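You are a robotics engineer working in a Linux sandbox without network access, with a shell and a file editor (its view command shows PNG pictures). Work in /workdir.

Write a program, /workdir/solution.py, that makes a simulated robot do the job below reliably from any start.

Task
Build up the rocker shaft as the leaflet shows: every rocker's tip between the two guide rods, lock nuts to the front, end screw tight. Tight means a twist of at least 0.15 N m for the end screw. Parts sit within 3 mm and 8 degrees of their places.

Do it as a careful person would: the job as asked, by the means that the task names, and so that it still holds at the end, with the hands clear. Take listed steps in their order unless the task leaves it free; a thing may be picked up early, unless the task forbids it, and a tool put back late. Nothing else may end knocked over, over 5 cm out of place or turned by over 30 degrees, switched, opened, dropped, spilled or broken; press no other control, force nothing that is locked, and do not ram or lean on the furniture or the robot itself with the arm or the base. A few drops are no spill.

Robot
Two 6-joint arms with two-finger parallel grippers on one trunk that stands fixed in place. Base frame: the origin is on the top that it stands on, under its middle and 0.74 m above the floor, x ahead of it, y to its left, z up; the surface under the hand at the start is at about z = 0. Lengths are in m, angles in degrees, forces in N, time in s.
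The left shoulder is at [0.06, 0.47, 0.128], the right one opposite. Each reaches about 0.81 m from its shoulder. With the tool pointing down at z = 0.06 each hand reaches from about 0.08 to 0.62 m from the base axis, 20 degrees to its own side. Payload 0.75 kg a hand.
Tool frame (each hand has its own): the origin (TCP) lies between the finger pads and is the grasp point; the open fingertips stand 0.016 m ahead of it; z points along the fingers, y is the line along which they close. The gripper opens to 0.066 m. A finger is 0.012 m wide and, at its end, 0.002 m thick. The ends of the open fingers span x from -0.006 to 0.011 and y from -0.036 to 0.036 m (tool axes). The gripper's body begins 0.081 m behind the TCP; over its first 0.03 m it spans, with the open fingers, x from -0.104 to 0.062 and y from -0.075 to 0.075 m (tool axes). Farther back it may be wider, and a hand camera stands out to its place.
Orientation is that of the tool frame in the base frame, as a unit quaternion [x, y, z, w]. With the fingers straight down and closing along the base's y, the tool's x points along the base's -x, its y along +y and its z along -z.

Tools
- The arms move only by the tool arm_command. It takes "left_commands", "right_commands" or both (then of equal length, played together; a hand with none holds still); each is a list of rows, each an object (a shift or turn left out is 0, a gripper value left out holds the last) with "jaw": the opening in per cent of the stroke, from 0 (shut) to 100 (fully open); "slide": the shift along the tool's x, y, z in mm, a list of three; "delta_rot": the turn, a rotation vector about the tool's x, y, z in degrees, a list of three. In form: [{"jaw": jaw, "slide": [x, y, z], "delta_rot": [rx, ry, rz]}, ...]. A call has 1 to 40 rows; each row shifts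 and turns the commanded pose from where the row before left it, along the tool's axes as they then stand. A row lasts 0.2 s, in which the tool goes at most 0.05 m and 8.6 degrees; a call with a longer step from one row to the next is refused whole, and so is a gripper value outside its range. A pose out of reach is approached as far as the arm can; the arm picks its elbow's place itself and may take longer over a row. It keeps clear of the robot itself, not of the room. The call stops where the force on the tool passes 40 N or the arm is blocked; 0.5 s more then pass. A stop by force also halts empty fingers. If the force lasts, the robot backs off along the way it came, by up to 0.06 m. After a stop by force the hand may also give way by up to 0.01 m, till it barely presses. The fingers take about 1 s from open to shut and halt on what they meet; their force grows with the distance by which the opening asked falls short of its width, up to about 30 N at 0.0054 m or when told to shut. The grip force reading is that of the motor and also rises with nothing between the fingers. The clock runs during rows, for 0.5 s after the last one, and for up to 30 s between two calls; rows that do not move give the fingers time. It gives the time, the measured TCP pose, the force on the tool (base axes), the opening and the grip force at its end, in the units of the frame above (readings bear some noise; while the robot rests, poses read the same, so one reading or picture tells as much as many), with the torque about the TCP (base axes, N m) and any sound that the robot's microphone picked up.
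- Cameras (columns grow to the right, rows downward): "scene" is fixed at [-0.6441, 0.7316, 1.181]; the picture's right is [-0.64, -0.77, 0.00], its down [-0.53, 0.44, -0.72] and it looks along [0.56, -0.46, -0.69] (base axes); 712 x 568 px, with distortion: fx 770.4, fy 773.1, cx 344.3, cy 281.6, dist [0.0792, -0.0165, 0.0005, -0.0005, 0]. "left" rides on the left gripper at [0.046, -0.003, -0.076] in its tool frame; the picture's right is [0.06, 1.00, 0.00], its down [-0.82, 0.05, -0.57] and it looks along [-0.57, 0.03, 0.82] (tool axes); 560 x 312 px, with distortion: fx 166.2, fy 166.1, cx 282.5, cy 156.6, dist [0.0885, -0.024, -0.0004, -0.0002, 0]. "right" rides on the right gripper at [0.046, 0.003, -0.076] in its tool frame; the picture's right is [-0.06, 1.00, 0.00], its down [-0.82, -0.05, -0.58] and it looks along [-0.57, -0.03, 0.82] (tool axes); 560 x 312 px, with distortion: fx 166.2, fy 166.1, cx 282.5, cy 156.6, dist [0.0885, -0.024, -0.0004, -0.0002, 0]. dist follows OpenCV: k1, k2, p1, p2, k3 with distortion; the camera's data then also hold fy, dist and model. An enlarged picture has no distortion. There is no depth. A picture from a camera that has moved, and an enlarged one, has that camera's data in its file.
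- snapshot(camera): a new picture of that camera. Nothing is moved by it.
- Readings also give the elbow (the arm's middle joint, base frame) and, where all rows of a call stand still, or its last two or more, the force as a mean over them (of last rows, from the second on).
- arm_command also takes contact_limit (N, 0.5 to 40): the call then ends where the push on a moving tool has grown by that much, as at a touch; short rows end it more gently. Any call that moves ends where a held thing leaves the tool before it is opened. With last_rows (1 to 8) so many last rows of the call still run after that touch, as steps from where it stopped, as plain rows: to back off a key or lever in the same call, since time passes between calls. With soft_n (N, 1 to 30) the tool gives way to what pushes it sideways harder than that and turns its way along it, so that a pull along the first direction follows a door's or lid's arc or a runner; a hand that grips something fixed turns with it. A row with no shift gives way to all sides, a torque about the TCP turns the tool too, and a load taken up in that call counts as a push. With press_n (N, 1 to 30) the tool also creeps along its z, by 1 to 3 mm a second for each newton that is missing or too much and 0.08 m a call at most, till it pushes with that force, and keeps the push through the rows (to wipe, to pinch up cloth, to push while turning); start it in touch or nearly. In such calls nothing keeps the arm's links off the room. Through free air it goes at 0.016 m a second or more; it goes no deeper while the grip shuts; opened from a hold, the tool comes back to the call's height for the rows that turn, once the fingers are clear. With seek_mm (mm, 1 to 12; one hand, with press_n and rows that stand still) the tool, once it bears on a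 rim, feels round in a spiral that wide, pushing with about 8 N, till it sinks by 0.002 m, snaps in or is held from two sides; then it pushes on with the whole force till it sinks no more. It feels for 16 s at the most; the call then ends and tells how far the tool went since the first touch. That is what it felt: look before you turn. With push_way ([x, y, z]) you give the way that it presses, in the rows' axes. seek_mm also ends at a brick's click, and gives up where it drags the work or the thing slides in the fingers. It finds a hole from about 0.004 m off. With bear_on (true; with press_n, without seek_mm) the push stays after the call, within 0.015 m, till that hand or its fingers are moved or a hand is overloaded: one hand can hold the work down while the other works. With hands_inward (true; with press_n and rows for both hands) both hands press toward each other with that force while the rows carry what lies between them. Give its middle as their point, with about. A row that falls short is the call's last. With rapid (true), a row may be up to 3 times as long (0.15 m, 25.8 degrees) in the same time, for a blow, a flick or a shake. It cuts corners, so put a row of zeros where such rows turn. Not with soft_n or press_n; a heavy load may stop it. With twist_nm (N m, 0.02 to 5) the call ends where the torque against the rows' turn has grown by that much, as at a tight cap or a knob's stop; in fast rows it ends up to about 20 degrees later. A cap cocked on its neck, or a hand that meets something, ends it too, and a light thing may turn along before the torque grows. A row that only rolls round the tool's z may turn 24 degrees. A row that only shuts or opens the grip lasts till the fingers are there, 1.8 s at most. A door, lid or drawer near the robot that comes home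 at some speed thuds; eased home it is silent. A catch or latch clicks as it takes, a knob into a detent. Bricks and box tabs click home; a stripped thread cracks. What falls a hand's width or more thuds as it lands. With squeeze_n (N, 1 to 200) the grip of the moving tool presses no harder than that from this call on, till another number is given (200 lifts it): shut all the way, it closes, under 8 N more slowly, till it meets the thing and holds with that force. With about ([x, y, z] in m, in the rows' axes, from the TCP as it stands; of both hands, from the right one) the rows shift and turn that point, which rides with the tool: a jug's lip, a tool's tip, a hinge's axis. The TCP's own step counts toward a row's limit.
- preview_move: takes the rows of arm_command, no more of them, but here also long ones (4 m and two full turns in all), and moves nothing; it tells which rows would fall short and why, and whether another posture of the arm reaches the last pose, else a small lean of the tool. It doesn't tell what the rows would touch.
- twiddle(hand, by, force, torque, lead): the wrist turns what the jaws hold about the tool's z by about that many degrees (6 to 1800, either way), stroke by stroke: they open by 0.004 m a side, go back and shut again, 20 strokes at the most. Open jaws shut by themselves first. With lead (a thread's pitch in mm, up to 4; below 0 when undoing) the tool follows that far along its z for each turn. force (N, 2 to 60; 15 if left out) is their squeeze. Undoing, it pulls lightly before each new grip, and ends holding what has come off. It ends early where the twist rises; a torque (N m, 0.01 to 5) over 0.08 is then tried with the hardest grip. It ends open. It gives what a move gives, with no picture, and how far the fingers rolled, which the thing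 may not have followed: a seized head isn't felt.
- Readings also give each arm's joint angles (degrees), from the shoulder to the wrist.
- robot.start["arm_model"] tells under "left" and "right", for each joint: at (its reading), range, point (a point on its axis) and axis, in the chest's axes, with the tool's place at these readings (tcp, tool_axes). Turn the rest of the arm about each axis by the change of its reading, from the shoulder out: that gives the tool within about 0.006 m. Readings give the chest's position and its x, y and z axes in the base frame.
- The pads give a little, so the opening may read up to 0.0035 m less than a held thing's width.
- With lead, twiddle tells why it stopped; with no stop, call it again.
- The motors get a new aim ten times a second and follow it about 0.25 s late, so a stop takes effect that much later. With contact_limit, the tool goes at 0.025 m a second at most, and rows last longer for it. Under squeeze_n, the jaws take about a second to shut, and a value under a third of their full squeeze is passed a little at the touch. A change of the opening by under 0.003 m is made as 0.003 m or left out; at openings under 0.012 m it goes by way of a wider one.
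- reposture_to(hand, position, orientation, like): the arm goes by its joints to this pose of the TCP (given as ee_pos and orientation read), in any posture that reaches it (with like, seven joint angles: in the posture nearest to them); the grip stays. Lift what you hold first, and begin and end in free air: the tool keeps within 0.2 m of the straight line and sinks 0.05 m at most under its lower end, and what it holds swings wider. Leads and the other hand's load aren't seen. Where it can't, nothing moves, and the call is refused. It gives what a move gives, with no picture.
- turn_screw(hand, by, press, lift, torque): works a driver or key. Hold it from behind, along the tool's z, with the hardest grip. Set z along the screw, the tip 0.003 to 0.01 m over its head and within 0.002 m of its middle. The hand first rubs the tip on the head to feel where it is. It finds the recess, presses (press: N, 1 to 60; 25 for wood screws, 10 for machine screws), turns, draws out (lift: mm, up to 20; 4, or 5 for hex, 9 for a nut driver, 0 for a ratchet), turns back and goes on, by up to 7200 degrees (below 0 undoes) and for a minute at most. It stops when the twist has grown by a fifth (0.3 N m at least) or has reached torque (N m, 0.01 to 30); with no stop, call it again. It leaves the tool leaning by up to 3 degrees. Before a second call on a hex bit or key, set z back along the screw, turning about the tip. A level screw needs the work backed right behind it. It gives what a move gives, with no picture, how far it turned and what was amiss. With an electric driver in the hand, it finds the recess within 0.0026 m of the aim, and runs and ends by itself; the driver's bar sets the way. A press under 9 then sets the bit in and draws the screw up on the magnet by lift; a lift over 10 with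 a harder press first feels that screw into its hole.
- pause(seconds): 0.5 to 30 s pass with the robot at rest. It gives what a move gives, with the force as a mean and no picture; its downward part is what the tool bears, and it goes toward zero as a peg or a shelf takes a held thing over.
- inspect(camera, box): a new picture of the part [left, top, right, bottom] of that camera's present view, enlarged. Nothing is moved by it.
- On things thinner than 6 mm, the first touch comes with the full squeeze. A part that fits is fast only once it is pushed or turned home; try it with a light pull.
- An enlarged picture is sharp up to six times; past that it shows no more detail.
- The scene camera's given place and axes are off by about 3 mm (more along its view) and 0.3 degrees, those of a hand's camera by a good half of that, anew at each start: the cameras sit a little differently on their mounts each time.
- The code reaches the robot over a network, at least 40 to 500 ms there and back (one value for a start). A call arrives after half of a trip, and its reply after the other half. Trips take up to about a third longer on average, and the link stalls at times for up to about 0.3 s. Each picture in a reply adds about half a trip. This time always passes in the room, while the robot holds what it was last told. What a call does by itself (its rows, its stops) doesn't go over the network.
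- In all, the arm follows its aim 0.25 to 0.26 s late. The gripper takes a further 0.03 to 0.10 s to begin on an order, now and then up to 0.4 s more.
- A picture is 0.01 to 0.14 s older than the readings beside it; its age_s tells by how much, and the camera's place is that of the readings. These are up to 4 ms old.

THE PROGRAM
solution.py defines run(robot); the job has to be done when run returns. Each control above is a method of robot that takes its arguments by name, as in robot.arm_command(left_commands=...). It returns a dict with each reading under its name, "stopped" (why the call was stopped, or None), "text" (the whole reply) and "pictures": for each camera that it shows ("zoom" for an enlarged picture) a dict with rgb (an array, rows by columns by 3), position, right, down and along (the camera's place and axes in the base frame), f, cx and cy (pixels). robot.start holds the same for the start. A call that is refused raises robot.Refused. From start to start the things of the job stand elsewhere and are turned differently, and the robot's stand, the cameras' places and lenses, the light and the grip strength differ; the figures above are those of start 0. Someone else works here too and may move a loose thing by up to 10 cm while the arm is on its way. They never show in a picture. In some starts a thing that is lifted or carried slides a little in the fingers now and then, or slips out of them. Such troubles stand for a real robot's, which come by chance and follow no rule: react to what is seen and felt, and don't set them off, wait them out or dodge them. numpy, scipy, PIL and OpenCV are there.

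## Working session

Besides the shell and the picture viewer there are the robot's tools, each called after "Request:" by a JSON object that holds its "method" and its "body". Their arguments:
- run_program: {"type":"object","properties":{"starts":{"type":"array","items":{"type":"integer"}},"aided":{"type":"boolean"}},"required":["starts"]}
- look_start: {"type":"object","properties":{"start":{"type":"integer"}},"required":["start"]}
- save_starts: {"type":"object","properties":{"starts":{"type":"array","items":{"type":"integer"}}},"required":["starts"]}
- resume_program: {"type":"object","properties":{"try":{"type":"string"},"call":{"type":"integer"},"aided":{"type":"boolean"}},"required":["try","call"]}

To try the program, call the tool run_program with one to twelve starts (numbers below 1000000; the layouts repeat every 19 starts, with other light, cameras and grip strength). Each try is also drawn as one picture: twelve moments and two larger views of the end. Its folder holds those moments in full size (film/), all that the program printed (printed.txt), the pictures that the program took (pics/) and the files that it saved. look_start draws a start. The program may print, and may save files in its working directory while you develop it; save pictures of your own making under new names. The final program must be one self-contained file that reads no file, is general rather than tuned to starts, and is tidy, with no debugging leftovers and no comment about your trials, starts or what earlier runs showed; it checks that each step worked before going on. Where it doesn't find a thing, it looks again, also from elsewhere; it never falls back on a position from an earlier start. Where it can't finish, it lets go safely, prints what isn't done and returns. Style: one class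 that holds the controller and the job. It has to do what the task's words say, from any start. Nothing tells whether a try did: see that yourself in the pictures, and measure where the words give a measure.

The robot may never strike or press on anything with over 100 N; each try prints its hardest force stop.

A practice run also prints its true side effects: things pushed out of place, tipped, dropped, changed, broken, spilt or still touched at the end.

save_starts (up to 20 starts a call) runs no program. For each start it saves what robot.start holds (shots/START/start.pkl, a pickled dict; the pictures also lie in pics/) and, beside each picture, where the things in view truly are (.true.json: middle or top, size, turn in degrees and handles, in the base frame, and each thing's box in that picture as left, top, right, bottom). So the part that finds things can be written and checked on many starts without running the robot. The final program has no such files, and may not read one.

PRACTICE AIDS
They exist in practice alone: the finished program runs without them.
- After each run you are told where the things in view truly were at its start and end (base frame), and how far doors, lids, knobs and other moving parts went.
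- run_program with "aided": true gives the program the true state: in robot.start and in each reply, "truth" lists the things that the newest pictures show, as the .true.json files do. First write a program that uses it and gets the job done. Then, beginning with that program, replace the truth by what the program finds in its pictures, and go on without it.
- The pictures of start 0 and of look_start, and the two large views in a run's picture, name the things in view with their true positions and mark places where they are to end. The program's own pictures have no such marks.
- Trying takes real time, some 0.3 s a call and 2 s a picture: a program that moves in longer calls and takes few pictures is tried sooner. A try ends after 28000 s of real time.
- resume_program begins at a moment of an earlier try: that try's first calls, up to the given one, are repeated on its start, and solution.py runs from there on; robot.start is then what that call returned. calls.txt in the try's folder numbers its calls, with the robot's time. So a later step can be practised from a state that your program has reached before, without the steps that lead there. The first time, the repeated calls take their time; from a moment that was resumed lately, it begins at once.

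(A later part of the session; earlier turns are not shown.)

```bash
cd /workdir; cat dev/src/c_find.py
```

```text
    # Finding things.

    def track(self, view, bodies=None):
        """Finds known bodies again and corrects the model; gives those found and those gone."""
        camera_twists, tool_twists = self.twists(self.camera, view), self.twists(self.tool, view)
        matched, gone, steady = [], [], []
        for body in self.loose() + [self.jig] if bodies is None else bodies:
            edges = self.edges(view, body)
            if body.kind == 'jig':
                steady += [body] * (len(edges.points) > 30)
                continue
            if edges.share < 0.6 or len(edges.points) < 12:
                continue
            motion = self.relative_twists(view, body, camera_twists, tool_twists)
            shift = motion[:3] + np.cross(motion[3:].T, edges.points.mean(0)).T
            sigma = np.sqrt(np.linalg.eigvalsh(shift @ self.covariance @ shift.T)[-1])
            angles = (0,) if body.kind in ROUND else (0, -4, 4, -8, 8)
            score, pixels = self.match(view, edges, min(7 + 3 * sigma, 20) / edges.pixel, angles)
            if score < PLAIN_MATCH:
                gone.append(body)
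                continue
            if body.hand is None and np.abs(pixels - edges.pixels).max() * edges.pixel > 2.5 + 3 * sigma:
                self.doubt(body, ON_TABLE)
            matched.append((body, edges, pixels))
        found = [body for body, _, _ in matched]
        if found or steady:
            self.fit(view, found + steady, matched)
        return found, gone

    def round_spots(self, view):
        """Pixels with a rim or a ring of a part's size round them, on the table."""
        corners = self.on_level(view, view.size * [[0, 0], [1, 0], [0, 1], [1, 1]], 14)[:, :2]
        low, high = np.maximum(corners.min(0), TABLE[0]), np.minimum(corners.max(0), TABLE[1])
        if (high - low < 40).any():
            return []
        x, y = np.meshgrid(np.arange(low[0], high[0]), np.arange(low[1], high[1]))
        pixels = self.project(view, np.dstack([x, y, np.full(x.shape, 14.)]))
        field = edge_field(sample(view.smooth, pixels), 1)
        cells = np.dstack([x, y]) - low
        score = np.max([np.mean([edge_strength(field, cells + radius * normal, normal)
                                 for normal in circle(1, corners=16)], 0) for radius in (9.7, 13.5)], 0)
        score *= ((pixels > 8) & (pixels < view.size - 8)).all(2)
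        peaks = (score == cv2.dilate(score, np.ones((21, 21)))) & (score > 0.5)
        return pixels[peaks][np.argsort(-score[peaks])[:20]]

    def kinds_by_colour(self, view, pixel):
        """What the part round this pixel can be, by the colour of its top."""
        def ring(radius):
            return sample(view.rgb, self.project(view, level(circle(radius), 0) + self.on_level(view, pixel, 14)))

        table = np.median(np.r_[ring(32), ring(42)], 0)
        light, red, yellow = colour_of(np.median(ring(11.8), 0), table)
        if red > 0.3 and red > yellow + 0.15:
            return ['exhaust']
        if yellow > 0.33:
            return ['intake'] if np.mean(colour_of(ring(24), table)[2] > 0.3) > 0.06 else ['collar']
        if light < -0.3:
            return ['sleeve']
        return ['pedestal', 'cap'] if red + yellow > 0.07 else []

    def best_pose(self, view, kind, pixel):
        """The best match for a part of this kind with the middle of its top near the pixel."""
        best = Record(score=0.)
        place = self.on_level(view, pixel, SHAPES[kind].height) * [1, 1, 0]
        for yaw in (0,) if kind in ROUND else range(0, 360, 12):
            body = self.new_body(kind, place, yaw)
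            edges = self.edges(view, body, spacing=max(4, view.focal / np.linalg.norm(place - self.camera(view.hand, view.q)[0]) * 3))
            if edges.share > 0.65:
                score, pixels = self.match(view, edges, 6 / edges.pixel, (0,) if kind in ROUND else (-4, 0, 4))
                if score > best.score:
                    best = Record(score=score, body=body, edges=edges, pixels=pixels)
        return best

    def detect(self, view):
        """Takes the parts that are new in this picture into the model."""
        for pixel in self.round_spots(view):
            spot = self.on_level(view, pixel, 14)
            if not self.visible(view, spot[None] + 8 * UP)[0] or self.distance(spot[None], self.bodies)[0] < 7:
                continue
            options = [self.best_pose(view, kind, pixel) for kind in self.kinds_by_colour(view, pixel)]
            best = max(options, key=lambda option: option.score, default=Record(score=0.))
            if best.score > SURE_MATCH:
                self.keep(best.body)
                self.fit(view, [best.body], [(best.body, best.edges, best.pixels)])

    def update(self, view):
        """Brings the model up to date with a picture of the table."""
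        found, gone = self.track(view)
        for body in gone:
            self.forget(body)
        self.detect(view)
        return found

    def find_shaft_top(self, view):
        """A stand-in for the jig with its shaft's top where the picture has it, or None."""
        eye, _ = self.camera(view.hand, view.q)
        pixel = (eye[2] - SHAFT_TOP) / view.focal
        normals = np.r_[circle(1), circle(1, corners=16)]
        rings = Record(pixels=view.size / 2 + np.r_[circle(9), circle(4, corners=16)] / pixel, normals=normals, pixel=pixel)
        score, pixels = self.match(view, rings, view.size[0] / 2, scales=np.geomspace(0.8, 1.3, 9))
        scale = pixels.std(0).mean() / rings.pixels.std(0).mean()
        top = eye + (self.on_level(view, pixels.mean(0), SHAFT_TOP) - eye) / scale
        return self.new_body('jig', top - SHAFT_TOP * UP) if score > SURE_MATCH else None

    def fit_jig(self, view, stand_in):
        """Matches the jig's head and its foot apart, since the camera's tilt is not known yet."""
        def match(jig, heights, radius):
            edges = self.edges(view, stand_in, heights=heights)
            return jig, edges, self.match(view, edges, radius / edges.pixel, range(-6, 7, 3), (0.96, 1, 1.04))[1]

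        yaws = [yaw_of(self.jig.R)] if self.jig else [a + b for a in (0, 15, -15, 30, -30, 45) for b in (0, 180, 90, 270)]
        for yaw in yaws:
            memory, stand_in.R = self.remember(), turn(2, yaw)
            jig = self.jig or self.new_body('jig', stand_in.p * [1, 1, 0], yaw)
            if jig is not self.jig:
                self.keep(jig, 30)
            self.fit(view, [jig], [match(jig, (215, 300), 2), match(jig, (-1, 15), 50)], reach=6)
            if self.agreement(view, jig) > 0.75:
                self.jig = jig
                return True
            self.go_back_to(memory)
        return False

    def find_jig(self, hand):
        """Looks straight down on the shaft, which also gives the arm its first calibration."""
        spots = [(x, y, 0) for y in (15, -60, 90) for x in (220, 160, 285)]
        for spot in ([self.jig.p] * 2 if self.jig else []) + spots:
            for radius in (240, 135):
                q = self.pose_above(hand, np.array(spot, float) + 420 * UP)
                if q is None:
                    break
                self.travel(hand, q)
                view = self.look_at(hand, np.array(spot, float), radius)
                stand_in = self.find_shaft_top(view)
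                if stand_in is None:
                    break
                spot = stand_in.p
            else:
                if self.fit_jig(view, stand_in):
                    return
        raise self.Failed('the jig was not found')

    def pose_above(self, hand, eye):
        """Joint readings with the camera at the eye, looking down between the fingers."""
        for swing, lean in sorted(product(range(0, 50, 5), (33, 28, 38)), key=lambda way: way[0] + abs(way[1] - 33)):
            R = leaning(-SIDE[hand] * (90 + swing), lean)
            q = self.reach(hand, eye - R @ self.arms[hand].mount[0], R, 1)
            if q is not None:
                return q
        return None

    def colour_maps(self, view):
        """The colours of a wide picture against the table's, and where the fingers leave it free."""
        x, y = np.meshgrid(np.arange(0, view.size[0], 3.), np.arange(0, view.size[1], 3.))
        pixels = np.dstack([x, y])
        points = self.on_level(view, pixels, 0)
        free = ~self.behind_fingers(view, points.reshape(-1, 3), 3).reshape(x.shape) & (y < 0.6 * view.size[1])
        rgb = sample(view.rgb, pixels)
        on_table = free & (np.abs(points[..., :2] - [200, 0]) < [250, 350]).all(2)
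        return *colour_of(rgb, np.median(rgb[on_table], 0)), free, points

    def fit_to_masks(self, kind, views, masks, place):
        """The pose in which a body covers the most of what the masks reward."""
        cameras = [self.camera(view.hand, view.q) for view in views]

        def cover(pose):
            corners = SHAPES[kind].solids[0].corners @ turn(2, pose[2]).T + [pose[0], pose[1], 0]
            total = 0.
            for view, mask, (eye, axes) in zip(views, masks, cameras):
                local = (corners - eye) @ axes
                pixels = (view.centre + view.focal * local[:, :2] / np.maximum(local[:, 2:], 10)) / 3
                outline = cv2.convexHull(np.round(pixels * 16).astype(np.int32))
                total += mask[cv2.fillConvexPoly(np.zeros(mask.shape, np.uint8), outline, 1, shift=4) > 0].sum()
            return total

        def climb(pose):
            score = cover(pose)
            for step in (32, 16, 8, 4, 2, 1):
                while True:
                    moves = [pose + step * np.array(move) * [1, 1, 0.3] for move in product((-1, 0, 1), repeat=3)]
                    scores = [cover(move) for move in moves]
                    if max(scores) <= score:
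                        break
                    score, pose = max(scores), moves[int(np.argmax(scores))]
            return score, pose

        _, pose = max((climb(np.r_[place[:2], yaw]) for yaw in range(0, 360, 45)), key=lambda result: result[0])
        return self.new_body(kind, (pose[0], pose[1], 0), pose[2])

    def find_furnishings(self, views):
        """Finds the leaflet's stand and the block with the screw and the key, in wide pictures."""
        paper, wood, handle = [], [], []
        for view in views:
            light, red, yellow, free, points = self.colour_maps(view)
            near = free & ((points[..., :2] > TABLE[0]) & (points[..., :2] < TABLE[1])).all(2)
            bare = np.abs(red) + np.abs(yellow) < 0.1
            white = (light > 0.25) & (red + yellow > 0.1) & (yellow < 0.3)
            paper.append((free * (white - 2. * (bare & near)), near & white, points))
            brown = (light > 0) & (red > 0.15) & (red < 0.5) & (yellow > 0.25) & (yellow < 0.6)
            wood.append((near * (1. * brown - bare), near & brown, points))
            green = near & (red < -0.3)
            eye = self.camera(view.hand, view.q)[0]
            handle.extend(points[green] + (eye - points[green]) * 84 / eye[2])
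        for kind, maps, width in (('leaflet', paper, 7), ('block', wood, 5)):
            blobs = [points[cv2.erode(mask.astype(np.uint8), np.ones((width, width))) > 0] for _, mask, points in maps]
            blob = max(blobs, key=len)
            if len(blob):
                body = self.fit_to_masks(kind, views, [reward for reward, _, _ in maps], np.median(blob, 0))
                if kind == 'block' and handle and (np.median(handle, 0) - body.p) @ body.R[:, 1] < 0:
                    body.R = body.R @ turn(2, 180)
                self.bodies = [other for other in self.bodies if other.kind != kind] + [body]

    def missing(self):
        wanted = ORDER[len(self.stack):]
        return [kind for kind in set(wanted) if len(self.loose(kind)) < wanted.count(kind)]

    def survey(self, x=220.):
        """Both hands look the table over from high up, each from its own side."""
        wide = []
        for hand in SIDE:
            for y in (80, 220, 360):
                q = self.reach(hand, np.array([x, SIDE[hand] * y, 330]), leaning(-SIDE[hand] * 90, 22))
                if q is None:
                    continue
                self.travel(hand, q, STROKE)
                for box in TILES:
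                    self.update(self.photograph(hand, box))
                wide.append(self.photograph(hand, (0, 0, 560, 312)))
        self.find_furnishings(wide)
```

```bash
cd /workdir; cat dev/src/d_move.py dev/src/e_hand.py
```

```text
    # Keeping clear.

    def distance(self, points, bodies):
        """A lower bound on each point's distance from these bodies."""
        nearest = np.full(len(points), 100.)
        for body in bodies:
            local = (points - body.p) @ body.R
            for solid in body.form.solids:
                boxed = np.linalg.norm(np.maximum(np.maximum(solid.low - local, local - solid.high), 0), axis=1)
                close = boxed < nearest
                if close.any():
                    planar = (local[close] @ solid.planes[:, :3].T + solid.planes[:, 3]).max(1)
                    nearest[close] = np.minimum(nearest[close], np.where(boxed[close] > 0, np.maximum(planar, boxed[close]), planar))
        return nearest

    def clearance(self, hand, q, opening, ignore=(), table=True):
        """How much more room than they need the hand, its load and the forearm have at this posture."""
        p, R = self.tool(hand, q)
        finger = FINGER_POINTS + [0, opening / 2, 0]
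        loads = [wire(solid, 12) @ body.R.T + body.p for body in self.bodies
                 if body.hand == hand and all(body is not other for other in ignore) for solid in body.form.solids]
        local = np.concatenate([finger, finger * [1, -1, 1], PALM_POINTS, *loads])
        needs = np.interp(local[:, 2], [-81, 0], [7, 2])
        wrist = p - R[:, 2] * WRIST_TO_TCP
        links = np.r_[np.linspace(p - R[:, 2] * 130, wrist, 4), np.linspace(wrist, forward(hand, q)[2], 10)]
        points, needs = np.r_[p + local @ R.T, links], np.r_[needs, np.full(len(links), 50.)]
        others = [body for body in self.bodies if body.hand is None and all(body is not other for other in ignore)]
        room = self.distance(points, others)
        return ((np.minimum(room, points[:, 2]) if table else room) - needs).min()

    def steps_between(self, hand, start, goal, shift, angle):
        middle = (start + goal) / 2
        poses = [forward(hand, q) for q in (start, (start + middle) / 2, middle, (middle + goal) / 2, goal)]
        return int(np.ceil(4 * max(max(np.linalg.norm(b[0] - a[0]) / shift, np.linalg.norm(to_rotvec(b[1] @ a[1].T)) / angle, 0.01)
                                   for a, b in zip(poses, poses[1:]))))

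    def route(self, hand, goal, opening):
        """Postures to pass through on a clear way to the goal."""
        start = self.joints(hand)
        ends = [(self.tool(hand, q)[0], self.clearance(hand, q, opening) - 1) for q in (start, goal)]
        verdicts = {}

        def clear(a, b, margin):
            key = a.tobytes(), b.tobytes(), margin
            if key not in verdicts:
                postures = np.linspace(a, b, self.steps_between(hand, a, b, 18, 7) + 1)
                verdicts[key] = all(self.clearance(hand, q, opening) > min(
                    margin, *(room + 0.15 * np.linalg.norm(self.tool(hand, q)[0] - p) for p, room in ends))
                    for q in postures[np.argsort(np.arange(len(postures)) % 4, kind='stable')])
            return verdicts[key]

        def raised(q):
            p, R = self.tool(hand, q)
            options = [self.reach(hand, p + rise * UP - back * R[:, 2], R) for rise in (40, 100, 180, 260) for back in (0, 60)]
            return [q] + [option for option in options if option is not None]

        def length(way):
            return np.linalg.norm(np.diff(way, axis=0) * [8, 7, 6, 2, 3, 0.7], axis=1).sum()

        random = np.random.default_rng(0)
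        high = np.clip((start + goal) / 2 * [1, 0, 0, 1, 0.5, 1] + [0, -10, 80, 0, 45, 0]
                       + random.normal(size=(12, 6)) * [12, 12, 15, 10, 15, 10], JOINT_MIN, JOINT_MAX)
        ways = [[start, a, *via, b, goal] for a, b in product(raised(start), raised(goal)) for via in [[]] + [[q] for q in high]]
        for margin, way in product((14, 7, 2), sorted(ways, key=length)):
            if all(clear(a, b, margin) for a, b in zip(way, way[1:])):
                return [b for a, b in zip(way, way[1:]) if b is not a]
        raise self.Failed('no clear way for the arm')

    # Moving.

    def rows_for(self, hand, commands):
        poses = [forward(hand, q) for q in [self.arms[hand].command, *commands]]
        return [{'slide': ((b[0] - a[0]) @ a[1]).tolist(), 'delta_rot': to_rotvec(a[1].T @ b[1]).tolist()}
                for a, b in zip(poses, poses[1:])]

    def lead(self, hand, q, direction):
        """How far its command is ahead of each joint that moves in that direction."""
        arm, load = self.arms[hand], gravity_load(hand, q)
        return SAG * load + arm.lag + direction * (PLAY + PLAY_BY_LOAD * np.abs(load) + arm.play)

    def anchor(self, hand):
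        """Rows go on from the last command, so a command that isn't known is set anew."""
        q = self.joints(hand)
        self.arms[hand].command = q + self.lead(hand, q, 0)
        p, R, _ = forward(hand, self.arms[hand].command)
        self.reply = self.robot.reposture_to(hand=hand, position=(p / 1000).tolist(), like=np.insert(q, 2, 0).tolist(),
                                             orientation=Rotation.from_matrix(R).as_quat().tolist())

    def send(self, hand, commands, **options):
        """Plays joint commands, one a row; tells whether they ran to their end."""
        arm = self.arms[hand]
        for first in range(0, len(commands), 40):
            batch = commands[first:first + 40]
            self.reply = self.robot.arm_command(**{hand + '_commands': self.rows_for(hand, batch)}, **options)
            arm.command = batch[-1]
            if self.reply['stopped'] or 'out of reach' in self.reply['text']:
                arm.command = None
                return False
        return True

    def glide(self, hand, way, speed=30., learn=True, **options):
        """Moves through these postures at up to speed mm a row, allowing for friction and sag.

        A joint only follows once its command leads it by its dead band, so each leg begins by
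        taking that up. Where the joints then come to rest corrects the model of both.
        """
        arm = self.arms[hand]
        if arm.command is None:
            self.anchor(hand)
        q, commands = self.joints(hand), [arm.command]
        for goal in way:
            direction = np.sign(goal - q) * (np.abs(goal - q) > 0.08)
            first, last = (np.where(direction, end + self.lead(hand, end, direction), commands[-1]) for end in (q, goal))
            count = self.steps_between(hand, q, goal, speed, 6)
            shares = np.arange(1, count + 1) / count
            if count > 3:
                shares = np.r_[0.4 / count, shares[:-1], 1 - 0.4 / count, 1]
            commands += [np.minimum(first + (last - first) * share, JOINT_MAX + 1) for share in shares]
            q = goal
        done = self.send(hand, commands[1:] + commands[-1:], **options)
        if done and learn:
            short = np.clip(q - self.joints(hand), -0.6, 0.6)
            arm.lag += 0.3 * np.abs(direction) * short
            arm.play += 0.15 * direction * short
        return done

    def travel(self, hand, goal, opening=None):
        if opening is not None and abs(opening - self.arms[hand].jaw) > 1:
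            self.set_jaws(hand, opening)
        if not self.glide(hand, self.route(hand, goal, self.opening(hand))):
            raise self.Failed('the arm was stopped on its way')

    def pose_error(self, hand, p, R, point, q=None):
        """From the tool's pose to this one: the shift of a point of the tool, and the turn."""
        now, axes = self.tool(hand, q)
        return np.r_[p + R @ point - now - axes @ point, to_rotvec(R @ axes.T)]

    def misfit(self, hand, p, R, point):
        return np.linalg.norm(self.pose_error(hand, p, R, point) * ERROR_WEIGHTS)

    def nudge(self, hand, p, R, point, learn=True):
        """One short move toward a pose. Each joint that moves adds scatter, so only those that pay do."""
        q = self.joints(hand)
        error = self.pose_error(hand, p, R, point, q) * ERROR_WEIGHTS
        rates = np.array([error - self.pose_error(hand, p, R, point, q + step) * ERROR_WEIGHTS
                          for step in 0.5 * np.eye(6)]).T / 0.5
        options = []
        for chosen in (list(c) for count in range(1, 7) for c in combinations(range(6), count)):
            step = np.zeros(6)
            step[chosen] = np.linalg.lstsq(rates[:, chosen], error, rcond=1e-3)[0]
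            step = np.clip(q + step, JOINT_MIN - 0.5, JOINT_MAX + 0.5) - q
            scatter = np.sum((rates * STEP_SCATTER)[:, chosen] ** 2) + 0.01 * step @ step
            options.append((np.sum((error - rates @ step) ** 2) + 0.5 * scatter, step))
        if not self.glide(hand, [q + min(options, key=lambda option: option[0])[1]], 4, learn):
            raise self.Failed('the arm was stopped')

    def settle(self, hand, p, R, tolerance, point=FINGERTIP, tries=6, learn=True):
        """Brings a point of the tool to a pose close by, and gives the error that is left."""
        for _ in range(tries):
            if self.misfit(hand, p, R, point) < tolerance:
                break
            self.nudge(hand, p, R, point, learn)
        return self.misfit(hand, p, R, point)

    def slide(self, hand, p, R, speed=10., learn=True, **options):
        """Moves the tool along a straight line; tells whether it got there unhindered."""
        start = self.tool(hand)[0]
        count = int(np.linalg.norm(p - start) / 45) + 1
        way = [self.reach(hand, start + (p - start) * (k + 1) / count, R, -0.8) for k in range(count)]
        if any(q is None for q in way):
            raise self.Failed('a place is out of reach')
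        return self.glide(hand, way, speed, learn, **options)

    def set_jaws(self, hand, opening, **options):
        self.arms[hand].jaw = opening = float(np.clip(opening, 0, STROKE))
        self.reply = self.robot.arm_command(**{hand + '_commands': [{'jaw': 100 * opening / STROKE}]}, **options)

    def park(self, hand):
        self.travel(hand, self.reach(hand, np.array([220., SIDE[hand] * 360, 340]), leaning(-SIDE[hand] * 90, 22)))

    def take_turn(self, hand):
        """Gets the other arm out of this one's way."""
        other = next(name for name in SIDE if name != hand)
        p = self.tool(other)[0]
        if p[1] * SIDE[other] < 320 or p[2] < 300:
            self.park(other)

    # Planning.

    @staticmethod
    def grips(part, leans):
        """The tool's poses in the part's frame, the best first."""
        options = []
        for (point, heading, width, cost), lean in product(GRIPS[part.kind], leans):
            R, slant = leaning(heading, lean), np.sin(np.radians(lean))
            point = np.r_[point[:2], max(point[2], 2.6 + 4.5 * abs(slant))]
            options.append(Record(p=point - R @ (FINGERTIP - [3 * slant, 0, 0]), R=R, point=point, width=width,
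                                  cost=cost + (abs(lean) - 30) ** 2 / 100 + 2 * (lean < 0)))
        return sorted(options, key=lambda grip: grip.cost)

    def posture(self, hand, grip, p, R, spare=1.5):
        """Joint readings for this grip on a part in the given pose, or None."""
        return self.reach(hand, p + R @ grip.p, R @ grip.R, spare)

    def access(self, hand, grip, part, p, R):
        """The widest opening with which the hand can come to a part in this pose, or None."""
        postures = [self.posture(hand, grip, p + rise * UP, R) for rise in (0, 20, HOVER)]
        if any(q is None for q in postures):
            return None
        for opening in np.minimum(grip.width + np.array([20, 13]), STROKE):
            if all(self.clearance(hand, q, opening, [part]) > 0 for q in postures):
                return opening
        return None

    def seat_on_shaft(self, hand, grip, part):
        """The turn, and the lowest height, at which this grip can bring a part onto the shaft."""
        if part.kind in ROUND:
            turns = [turn(2, -SIDE[hand] * (90 + swing) - yaw_of(grip.R)) for swing in (0, 15, -15, 30, 45, 60)]
        else:
            turns = [self.jig.R @ turn(2, -90)]
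        lowest = self.next_height()
        for R in turns:
            if self.posture(hand, grip, self.on_shaft(SHAFT_TOP + HOVER), R) is not None:
                for z in np.maximum([224, 229, 234], lowest):
                    q = self.posture(hand, grip, self.on_shaft(z), R)
                    if q is not None and self.clearance(hand, q, grip.width + 8, [part, *self.stack[-1:]]) > 0:
                        return Record(R=R, z=z)
        return None

    def on_shaft(self, z):
        return self.jig.p + z * UP

    def next_height(self):
        return SEAT + sum(part.form.height for part in self.stack)

    def plans(self, part, p, R, leans):
        """The ways in which a hand can take a part in this pose, the best first."""
        plans = []
        for hand, grip in product(SIDE, self.grips(part, leans)):
            q = self.posture(hand, grip, p, R)
            if q is not None:
                plans.append(Record(part=part, hand=hand, grip=grip,
                                    cost=grip.cost + self.strain(q) + 2 * (SIDE[hand] * p[1] < 0)))
        for plan in sorted(plans, key=lambda plan: plan.cost):
            plan.opening = self.access(plan.hand, plan.grip, part, p, R)
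            if plan.opening:
                yield plan

    def direct_plan(self, part, p, R):
        """A plan that takes a part from this pose straight onto the shaft, or None."""
        return next((plan for plan in self.plans(part, p, R, THREADING_LEANS)
                     if self.seat_on_shaft(plan.hand, plan.grip, part)), None)

    def staging_place(self, hand, grip, part):
        """A free place where this grip can put a part down so that a better one can take it up."""
        spots = np.array(list(product(range(120, 480, 25), range(-350, 351, 25), [8.])))
        room = self.distance(spots, [body for body in self.bodies if body is not part])
        spots = spots[room > part.form.solids[0].size + 22] * [1, 1, 0]
        handy = self.jig.p * [0, 1, 0] + [290, SIDE[hand] * 170, 0]
        yaws = range(0, 360, 45) if part.kind in ROUND else yaw_of(self.jig.R) - 90 + np.array([0, 25, -25, 50, -50, 80, -80])
        places = [(p, turn(2, yaw)) for p in sorted(spots, key=lambda p: np.linalg.norm(p - handy))[:40] for yaw in yaws]
        postures = [self.posture(hand, grip, *place, 4) for place in places]
        costs = [np.inf if q is None else self.strain(q) + np.linalg.norm(p - handy) / 60 for q, (p, _) in zip(postures, places)]
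        for index in np.argsort(costs)[:min(60, np.isfinite(costs).sum())]:
            p, R = places[index]
            opening = self.access(hand, grip, part, p, R)
            plan = opening and self.direct_plan(part, p, R)
            if plan and plan.cost < 6:
                return Record(p=p, R=R, opening=opening)
        return None

    def choose(self, kind):
        """The best plan for any loose part of this kind, or None."""
        direct = [self.direct_plan(part, part.p, part.R) for part in self.loose(kind)]
        if any(direct):
            return min(filter(None, direct), key=lambda plan: plan.cost)
        plans = [plan for part in self.loose(kind) for plan in islice(self.plans(part, part.p, part.R, ALL_LEANS), 4)]
        return next((plan for plan in sorted(plans, key=lambda plan: plan.cost)
                     if self.staging_place(plan.hand, plan.grip, plan.part)), None)

    @staticmethod
    def strain(q):
        """A cost that grows as the wrist twists, the arm stretches and joints near their limits."""
        margins = np.minimum(q - JOINT_MIN, JOINT_MAX - q)
        return (q[3] / 45) ** 2 + (q[5] / 120) ** 2 + 3 * np.sum(np.maximum(1 - margins / [5, 10, 35, 10, 20, 15], 0) ** 2)

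    # Handling.

    def tool_pose_for(self, part, p, R):
        """The tool's pose that gives the held part this one."""
        return p - R @ part.R.T @ part.p, R @ part.R.T

    def pick(self, part, plan):
        """Takes a part from the table; False if it turns out to lie elsewhere."""
        hand, grip, planned = plan.hand, plan.grip, part.p
        self.take_turn(hand)
        self.travel(hand, self.posture(hand, grip, part.p + HOVER * UP, part.R, 0), plan.opening)
        self.update(self.look_at(hand, part.p, 75))
        for rise, radius in ((HOVER, 40), (12, 30)):
            if all(part is not body for body in self.bodies) or np.linalg.norm(part.p - planned) > 15:
                return False
            if rise < HOVER:
                self.slide(hand, part.p + part.R @ grip.p + rise * UP, part.R @ grip.R)
            self.track(self.look_at(hand, part.p + part.R @ grip.point, radius), [part])
        self.settle(hand, part.p + part.R @ grip.p + 12 * UP, part.R @ grip.R, 1.5)
        self.slide(hand, part.p + part.R @ grip.p + UP, part.R @ grip.R, 6)
        self.settle(hand, part.p + part.R @ grip.p, part.R @ grip.R, 1.2, tries=3, learn=False)
        self.set_jaws(hand, 0, squeeze_n=200)
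        p, R = self.tool(hand)
        part.hand, part.p, part.R = hand, (part.p - p) @ R, R.T @ part.R
        part.p[1] -= (part.p + part.R @ grip.point)[1]
        self.doubt(part, [2, 1, 2, 2, 4, 2])
        self.slide(hand, p + HOVER * UP, R)
        return True

    def align(self, part, p, R, tolerance):
        """Brings the held part to a pose by the shaft, going by what the hand's camera shows."""
        hand = part.hand
        for _ in range(4):
            self.track(self.look_at(hand, self.pose(part)[0], 34), [part, self.jig])
            pose = self.tool_pose_for(part, self.on_shaft(p), R)
            if self.misfit(hand, *pose, part.p) < tolerance:
                return
            self.settle(hand, *pose, 0.8 * tolerance, part.p)

    def grip_on(self, part, width):
        """The grip as it truly is."""
        return Record(p=-part.p @ part.R, R=part.R.T, width=width)

    def let_go(self, part, opening):
        hand = part.hand
        part.p, part.R = self.pose(part)
        part.hand = None
        self.set_jaws(hand, opening)

    def put_down(self, part):
        hand = part.hand
        place = self.staging_place(hand, self.grip_on(part, self.opening(hand)), part)
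        self.travel(hand, self.reach(hand, *self.tool_pose_for(part, place.p + HOVER * UP, place.R)))
        self.track(self.look_at(hand, self.pose(part)[0], 45), [part])
        self.slide(hand, *self.tool_pose_for(part, place.p + 8 * UP, place.R))
        self.settle(hand, *self.tool_pose_for(part, place.p + 6 * UP, place.R), 2, part.p)
        self.slide(hand, *self.tool_pose_for(part, place.p - 1.5 * UP, place.R), 4, False)
        self.let_go(part, place.opening)
        part.p, part.R = part.p * [1, 1, 0], turn(2, yaw_of(part.R))
        self.doubt(part, [3, 3] + ON_TABLE[2:])
        p, R = self.tool(hand)
        self.slide(hand, p + HOVER * UP, R)
        self.track(self.look_at(hand, part.p, 50), [part])

    def thread(self, part, seat):
        hand = part.hand
        self.travel(hand, self.reach(hand, *self.tool_pose_for(part, self.on_shaft(SHAFT_TOP + 25), seat.R)))
        self.align(part, SHAFT_TOP + 25, seat.R, 3)
        self.slide(hand, *self.tool_pose_for(part, self.on_shaft(SHAFT_TOP + 6), seat.R))
        self.align(part, SHAFT_TOP + 6, seat.R, 1)
        self.set_jaws(hand, 0, squeeze_n=self.light)
        for _ in range(10):
            z = self.pose(part)[0][2]
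            if z < seat.z + 3:
                break
            self.nudge(hand, *self.tool_pose_for(part, self.on_shaft(max(z - 9, seat.z)), seat.R), part.p, False)
        self.track(self.look_at(hand, self.pose(part)[0], 34), [part, self.jig])
        self.let_go(part, self.opening(hand) + 9)
        part.mounted, part.p, part.R = True, self.on_shaft(self.next_height()), seat.R
        self.stack.append(part)
        p, R = self.tool(hand)
        self.slide(hand, np.r_[p[:2], SHAFT_TOP + 45], R)

    def mount(self, kind):
        for _ in range(4):
            plan = self.choose(kind)
            part = plan.part
            if self.pick(part, plan):
                self.track(self.look_at(plan.hand, self.pose(part)[0], 45), [part])
                grip = self.grip_on(part, self.opening(plan.hand))
                seat = 12 < np.degrees(np.arcsin(grip.R[2, 0])) < 46 and self.seat_on_shaft(plan.hand, grip, part)
                if seat:
                    return self.thread(part, seat)
                self.put_down(part)
```

```bash
cd /workdir; cat dev/e2.py dev/e4.py dev/e5.py dev/e6.py dev/e9.py dev/off.py dev/res.py dev/show.py; cat dev/jigs.json
```

```text
def main(b):
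    b.light = 5
    for hand in SIDE:
        b.take_turn(hand); b.find_jig(hand); b.log('jig', b.jig.p, yaw_of(b.jig.R), b.arms[hand].cal[:9])
    b.park('right')
    b.survey()
    b.log([(x.kind[:3], x.p[:2].round(), round(yaw_of(x.R))) for x in b.bodies], b.missing())
    b.bodies = [x for x in b.bodies if x.kind != 'leaflet']
    b.mark('surveyed')
    for kind in ORDER:
        b.mount(kind)
        b.mark('threaded')
    b.look_at('right', b.on_shaft(255), 30); b.scene('s_' + kind, b.on_shaft(150), 80)
    print('\n' * 30)


def main(b):
    b.light = 5
    for kind in ORDER[len(b.stack):]:
        b.mount(kind)
        hand = 'right'
        b.look_at(hand, b.on_shaft(255), 30)
        b.scene('s_' + kind, b.on_shaft(240), 25)
        b.mark('threaded')
    q = b.reach(hand, b.on_shaft(290) + [-20, -50, 0], leaning(75, 50))
    b.travel(hand, q, 66)
    b.look_at(hand, b.on_shaft(255), 30)
    block = next(x for x in b.bodies if x.kind == 'block')
    screw = b.new_body('screw', block.p + block.R @ [0, -35, 36])
    b.keep(screw, 6)
    for lean in (30, 14):
        R = leaning(50, lean)
        b.travel(hand, b.reach(hand, screw.p + 45 * UP - R @ FINGERTIP, R), 36)
        b.look_at(hand, screw.p, 80)
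        b.track(b.look_at(hand, screw.p, 25), [screw])
    b.mark('over screw')


def main(b):
    hand = 'right'
    screw = next(x for x in b.bodies if x.kind == 'screw')
    b.stack[-1].p = b.on_shaft(253.6)
    tr = lambda: [(t['centre'], t['yaw'], t['tilt']) for t in b.robot.truth if t['name'] == 'end screw']
    plan = next(p for p in b.plans(screw, screw.p, screw.R, (22,)) if p.hand == hand)
    b.pick(screw, plan)
    b.track(b.look_at(hand, b.pose(screw)[0], 25), [screw]); b.log(tr())
    R = turn(2, 88 - yaw_of(screw.R.T))
    b.travel(hand, b.reach(hand, *b.tool_pose_for(screw, b.on_shaft(264.6 + 18 + 14), R)))
    cap = b.stack[-1]
    for z, tol in ((14, 2.5), (4, 0.8)):
        for _ in range(4):
            b.track(b.look_at(hand, b.pose(screw)[0], 30), [screw, b.jig]); b.log(tr())
            pose = b.tool_pose_for(screw, b.on_shaft(264.6 + 18 + z), R)
            if b.misfit(hand, *pose, screw.p) < tol: break
            b.settle(hand, *pose, 0.8 * tol, screw.p)
    b.mark('above')
    b.set_jaws(hand, 0, squeeze_n=5)
    for z in (278, 274, 271):
        b.nudge(hand, *b.tool_pose_for(screw, b.on_shaft(z), R), screw.p, False)
        b.look_at(hand, b.pose(screw)[0], 30); b.log(tr())
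    b.let_go(screw, 26)
    b.look_at(hand, screw.p, 30); b.log(tr())
    screw.mounted = True; screw.p = b.on_shaft(274); screw.R = np.eye(3)
    p, R = b.tool(hand); b.slide(hand, p + 10 * UP - 20 * R[:, 2], R)
    b.park(hand)
    hand = 'left'
    R = leaning(112, -12)
    b.doubt(screw, [.1, .1, 4, .1, .1, .1])
    b.travel(hand, b.reach(hand, b.on_shaft(290) - leaning(112, -20) @ [0, 0, 16.3], leaning(112, -20)), 26)
    b.track(b.look_at(hand, screw.p, 30), [screw, b.jig]); b.log(tr())
    b.mark('inserted')
    for k in range(4):
        goal = b.on_shaft(screw.p[2] + 5) - R @ [0, 0, 14.5]
        b.log('q', b.reach(hand, goal, R))
        b.settle(hand, goal, R, 1.0, learn=False)
        b.reply = b.robot.twiddle(hand=hand, by=720, force=15, torque=0.25, lead=1.25)
        b.arms[hand].command = None
        b.log(b.reply['text'][-700:], b.joints(hand), b.tool(hand)[0])
        b.doubt(screw, [.1, .1, 4, .1, .1, .1])
        b.set_jaws(hand, 26)
        b.track(b.look_at(hand, screw.p, 30), [screw, b.jig]); b.log(tr())
        b.mark('twiddled')


def main(b):
    hand = 'left'
    screw = next(x for x in b.bodies if x.kind == 'screw')
    tr = lambda: [(t['centre'][2], t['yaw'], t['tilt']) for t in b.robot.truth if t['name'] in ('end screw', 'shaft end cap')]
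    R = leaning(112, -12)
    b.set_jaws(hand, 22)
    b.slide(hand, b.on_shaft(276) - R @ [0.5, 0, 16.3], R, 4)
    b.track(b.look_at(hand, screw.p, 30), [screw, b.jig])
    b.settle(hand, b.on_shaft(270) - R @ [0.5, 0, 16.3], R, 1.0)
    b.mark('ready')
    def roll(angle, **k):
        n = int(abs(angle) // k.pop('step', 23)) + 1
        b.reply = b.robot.arm_command(left_commands=[{'delta_rot': [0, 0, angle / n]}] * n + [{}] * 2, **k)
        b.log('roll', angle, b.reply['stopped'], b.joints(hand), 'tip', b.tool(hand)[0] + b.tool(hand)[1][:, 2] * 16.3, b.stat(hand), b.reply.get('left_mean force'))
    roll(-80)
    for k in range(17):
        b.set_jaws(hand, 0, squeeze_n=10 if k < 12 else 200)
        q6 = b.joints(hand)[5]
        roll(160, twist_nm=0.25)
        turned = abs(b.joints(hand)[5] - q6)
        b.set_jaws(hand, 21)
        roll(-turned if b.reply['stopped'] or turned < 150 else -160)
        if k % 2 or k > 11:
            b.doubt(screw, [.1, .1, 4, .1, .1, .1])
            b.track(b.look_at(hand, screw.p, 30), [screw, b.jig]); b.log(tr())
        b.mark('stroke')


def main(b):
    b.verbose = False
    screw = next(x for x in b.bodies if x.kind == 'screw')
    b.reply = b.robot.arm_command(left_commands=[{'delta_rot': [0, 0, 20]}] * 4); b.arms['left'].command = None
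    b.set_jaws('left', 40)
    screw.p = b.on_shaft(264.8)
    R = leaning(112, -12); b.slide('left', b.on_shaft(283) - R @ FINGERTIP, R)
    b.look_at('left', b.on_shaft(272), 10)
    R = leaning(-90, 32); b.travel('left', b.reach('left', b.on_shaft(285) - R @ FINGERTIP, R))
    b.look_at('left', b.on_shaft(272), 10)
    b.park('left')
    hand = 'right'
    block = next(x for x in b.bodies if x.kind == 'block')
    key = block.p + block.R @ [0, 35, 82] + [-2, 0, 0]
    b.mark('parked')
    for heading, lean, back in ((-95, 30, 25), (-95, -38, 25), (180, -38, 30), (180, -55, 40)):
        R = leaning(heading, lean)
        q = b.reach(hand, key - R @ (FINGERTIP + [0, 0, back]), R)
        b.log(heading, lean, q)
        if q is None or b.clearance(hand, q, 66) < 0: continue
        b.travel(hand, q, 66)
        b.look_at(hand, key - 20 * UP, 55)
        b.look_at(hand, key - 44 * UP, 10)
    b.mark()
# offline helpers
import sys,glob,pickle,json,time
import numpy as np,cv2
np.set_printoptions(suppress=True,linewidth=200,precision=2)
src=''.join(open(f).read() for f in sorted(glob.glob('/workdir/dev/src/*.py')))
exec(compile(src,'sol','exec'))
TRUTH=json.load(open('/workdir/dev/truth.json'))
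KIND={'thrust collar':'collar','exhaust rocker':'exhaust','intake rocker':'intake','shaft pedestal':'pedestal','spacer sleeve':'sleeve','shaft end cap':'cap','end screw':'screw'}
def true_parts(ts):
    out=[]
    for t in ts:
        k=KIND.get(t['name'])
        if k in(None,'screw'): continue
        off={'exhaust':(6,-1),'intake':(6,-1),'pedestal':(0,6)}.get(k,(0,0));c=np.array(t['centre'])*1000-turn(2,t['yaw'])@[*off,0];c[2]=0
        out.append((k,c,t['yaw']))
    return out
def builder(i):
    return ShaftBuilder(Record(start=pickle.load(open(f'/workdir/shots/{i}/start.pkl','rb'))))
def oldview(b,run,name,hand):
    d=pickle.load(open(f'/workdir/runs/{run}/{name}.pkl','rb'));p=d['cam'];p['rgb']=cv2.imread(f'/workdir/runs/{run}/{name}.png')[:,:,::-1]
    if 'dist' in p:
        K=np.array([[p['f'],0,p['cx']],[0,p['fy'],p['cy']],[0,0,1]]);K2=K.copy();K2[1,1]=p['f'];p['rgb']=cv2.undistort(p['rgb'].copy(),K,p['dist'],None,K2)
    b.reply=d['r'];v=b.new_view(hand,p);v.name=name;return v
def overlay(b,v,bodies=None,k=1,text=''):
    im=cv2.resize(v.rgb[:,:,::-1].astype(np.uint8),None,fx=k,fy=k,interpolation=cv2.INTER_CUBIC)
    for body in (b.bodies if bodies is None else bodies):
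        e=b.edges(v,body,True)
        for u in e.pixels: cv2.circle(im,tuple(np.round(((u+.5)*k-.5)*16).astype(int)),10,(0,255,0),-1,cv2.LINE_AA,4)
    cv2.putText(im,getattr(v,'name','')+' '+text,(3,14),0,0.5,(0,255,255));return im
def sheet(ims,cols,out='/workdir/v/a.png',scale=1):
    ims=list(ims)
    while len(ims)%cols: ims.append(ims[0]*0)
    im=np.vstack([np.hstack(ims[k:k+cols]) for k in range(0,len(ims),cols)])
    cv2.imwrite(out,im if scale==1 else cv2.resize(im,None,fx=scale,fy=scale,interpolation=cv2.INTER_AREA))
exec(compile(open('/workdir/dev/hook.py').read(),'hook','exec'))
class Rec:
    def __init__(s,run):
        d=glob.glob(f'/workdir/runs/{run}*') ; assert len(d)==1,d
        s.dir=d[0];s.__dict__.update(pickle.load(open(s.dir+'/rec.pkl','rb')))
    def at(s,blob):
        b=Debug.__new__(Debug);b.robot=Record(n=0,truth=None);b.shots=[];b.views=[];b.states={};b.load(blob);return b
    def view(s,k,b=None):
        sh=s.shots[k]
        if b is None: b=s.at(sh['state'])
        else: b.reply=s.at(sh['state']).reply
        p=dict(sh['picture']);p['rgb']=cv2.imdecode(p['rgb'],1)
        v=ShaftBuilder.new_view(b,sh['hand'],p);v.name=f"{k}:{sh['n']} {sh['where']}";return b,v
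    def after(s,k):
        """view k with the state as it was at the next picture"""
        b,v=s.view(k)
        b2=s.at(s.shots[k+1]['state'] if k+1<len(s.shots) else s.states[max(s.states)]);b2.reply=b.reply
        return b2,v
# res.py RUN CALL -> prints RESUME line to /workdir/dev/resume.txt
from off import *
r=Rec(sys.argv[1]);n=int(sys.argv[2])
blob=r.states[n] if n in r.states else next(s['state'] for s in r.shots if s['n']==n)
open('/workdir/dev/resume.txt','w').write('\n\nRESUME = (%d, %r)\n'%(n,base64.b85encode(blob).decode()))
# show.py RUN cols scale mode(raw|pre|post) idx...
from off import *
r=Rec(sys.argv[1]);cols=int(sys.argv[2]);sc=float(sys.argv[3]);mode=sys.argv[4]
idx=[]
for a in sys.argv[5:]:
    idx+=list(range(*map(int,a.split(':')))) if ':' in a else [int(a)]
ims=[]
for k in idx or range(len(r.shots)):
    if k>=len(r.shots): break
    b,v=(r.after if mode=='post' else r.view)(k)
    ims.append(overlay(b,v,[] if mode=='raw' else None,max(sc,1)))
sheet(ims,cols,scale=min(sc,1))
{"0": [148, 4, 0], "1": [204, 58, 0], "2": [252, 6, 0], "3": [200, 54, 0], "4": [200, 6, 0], "5": [202, 8, 0], "6": [206, 60, 0], "7": [246, 4, 0], "8": [202, 56, 0], "9": [254, 0, 0], "10": [208, 64, 0], "11": [152, 60, 0], "12": [198, 56, 0], "13": [152, -2, 180], "14": [202, 56, 0], "15": [202, 56, 0], "16": [252, 6, 0], "17": [200, 54, 0], "18": [152, 8, 0]}
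```

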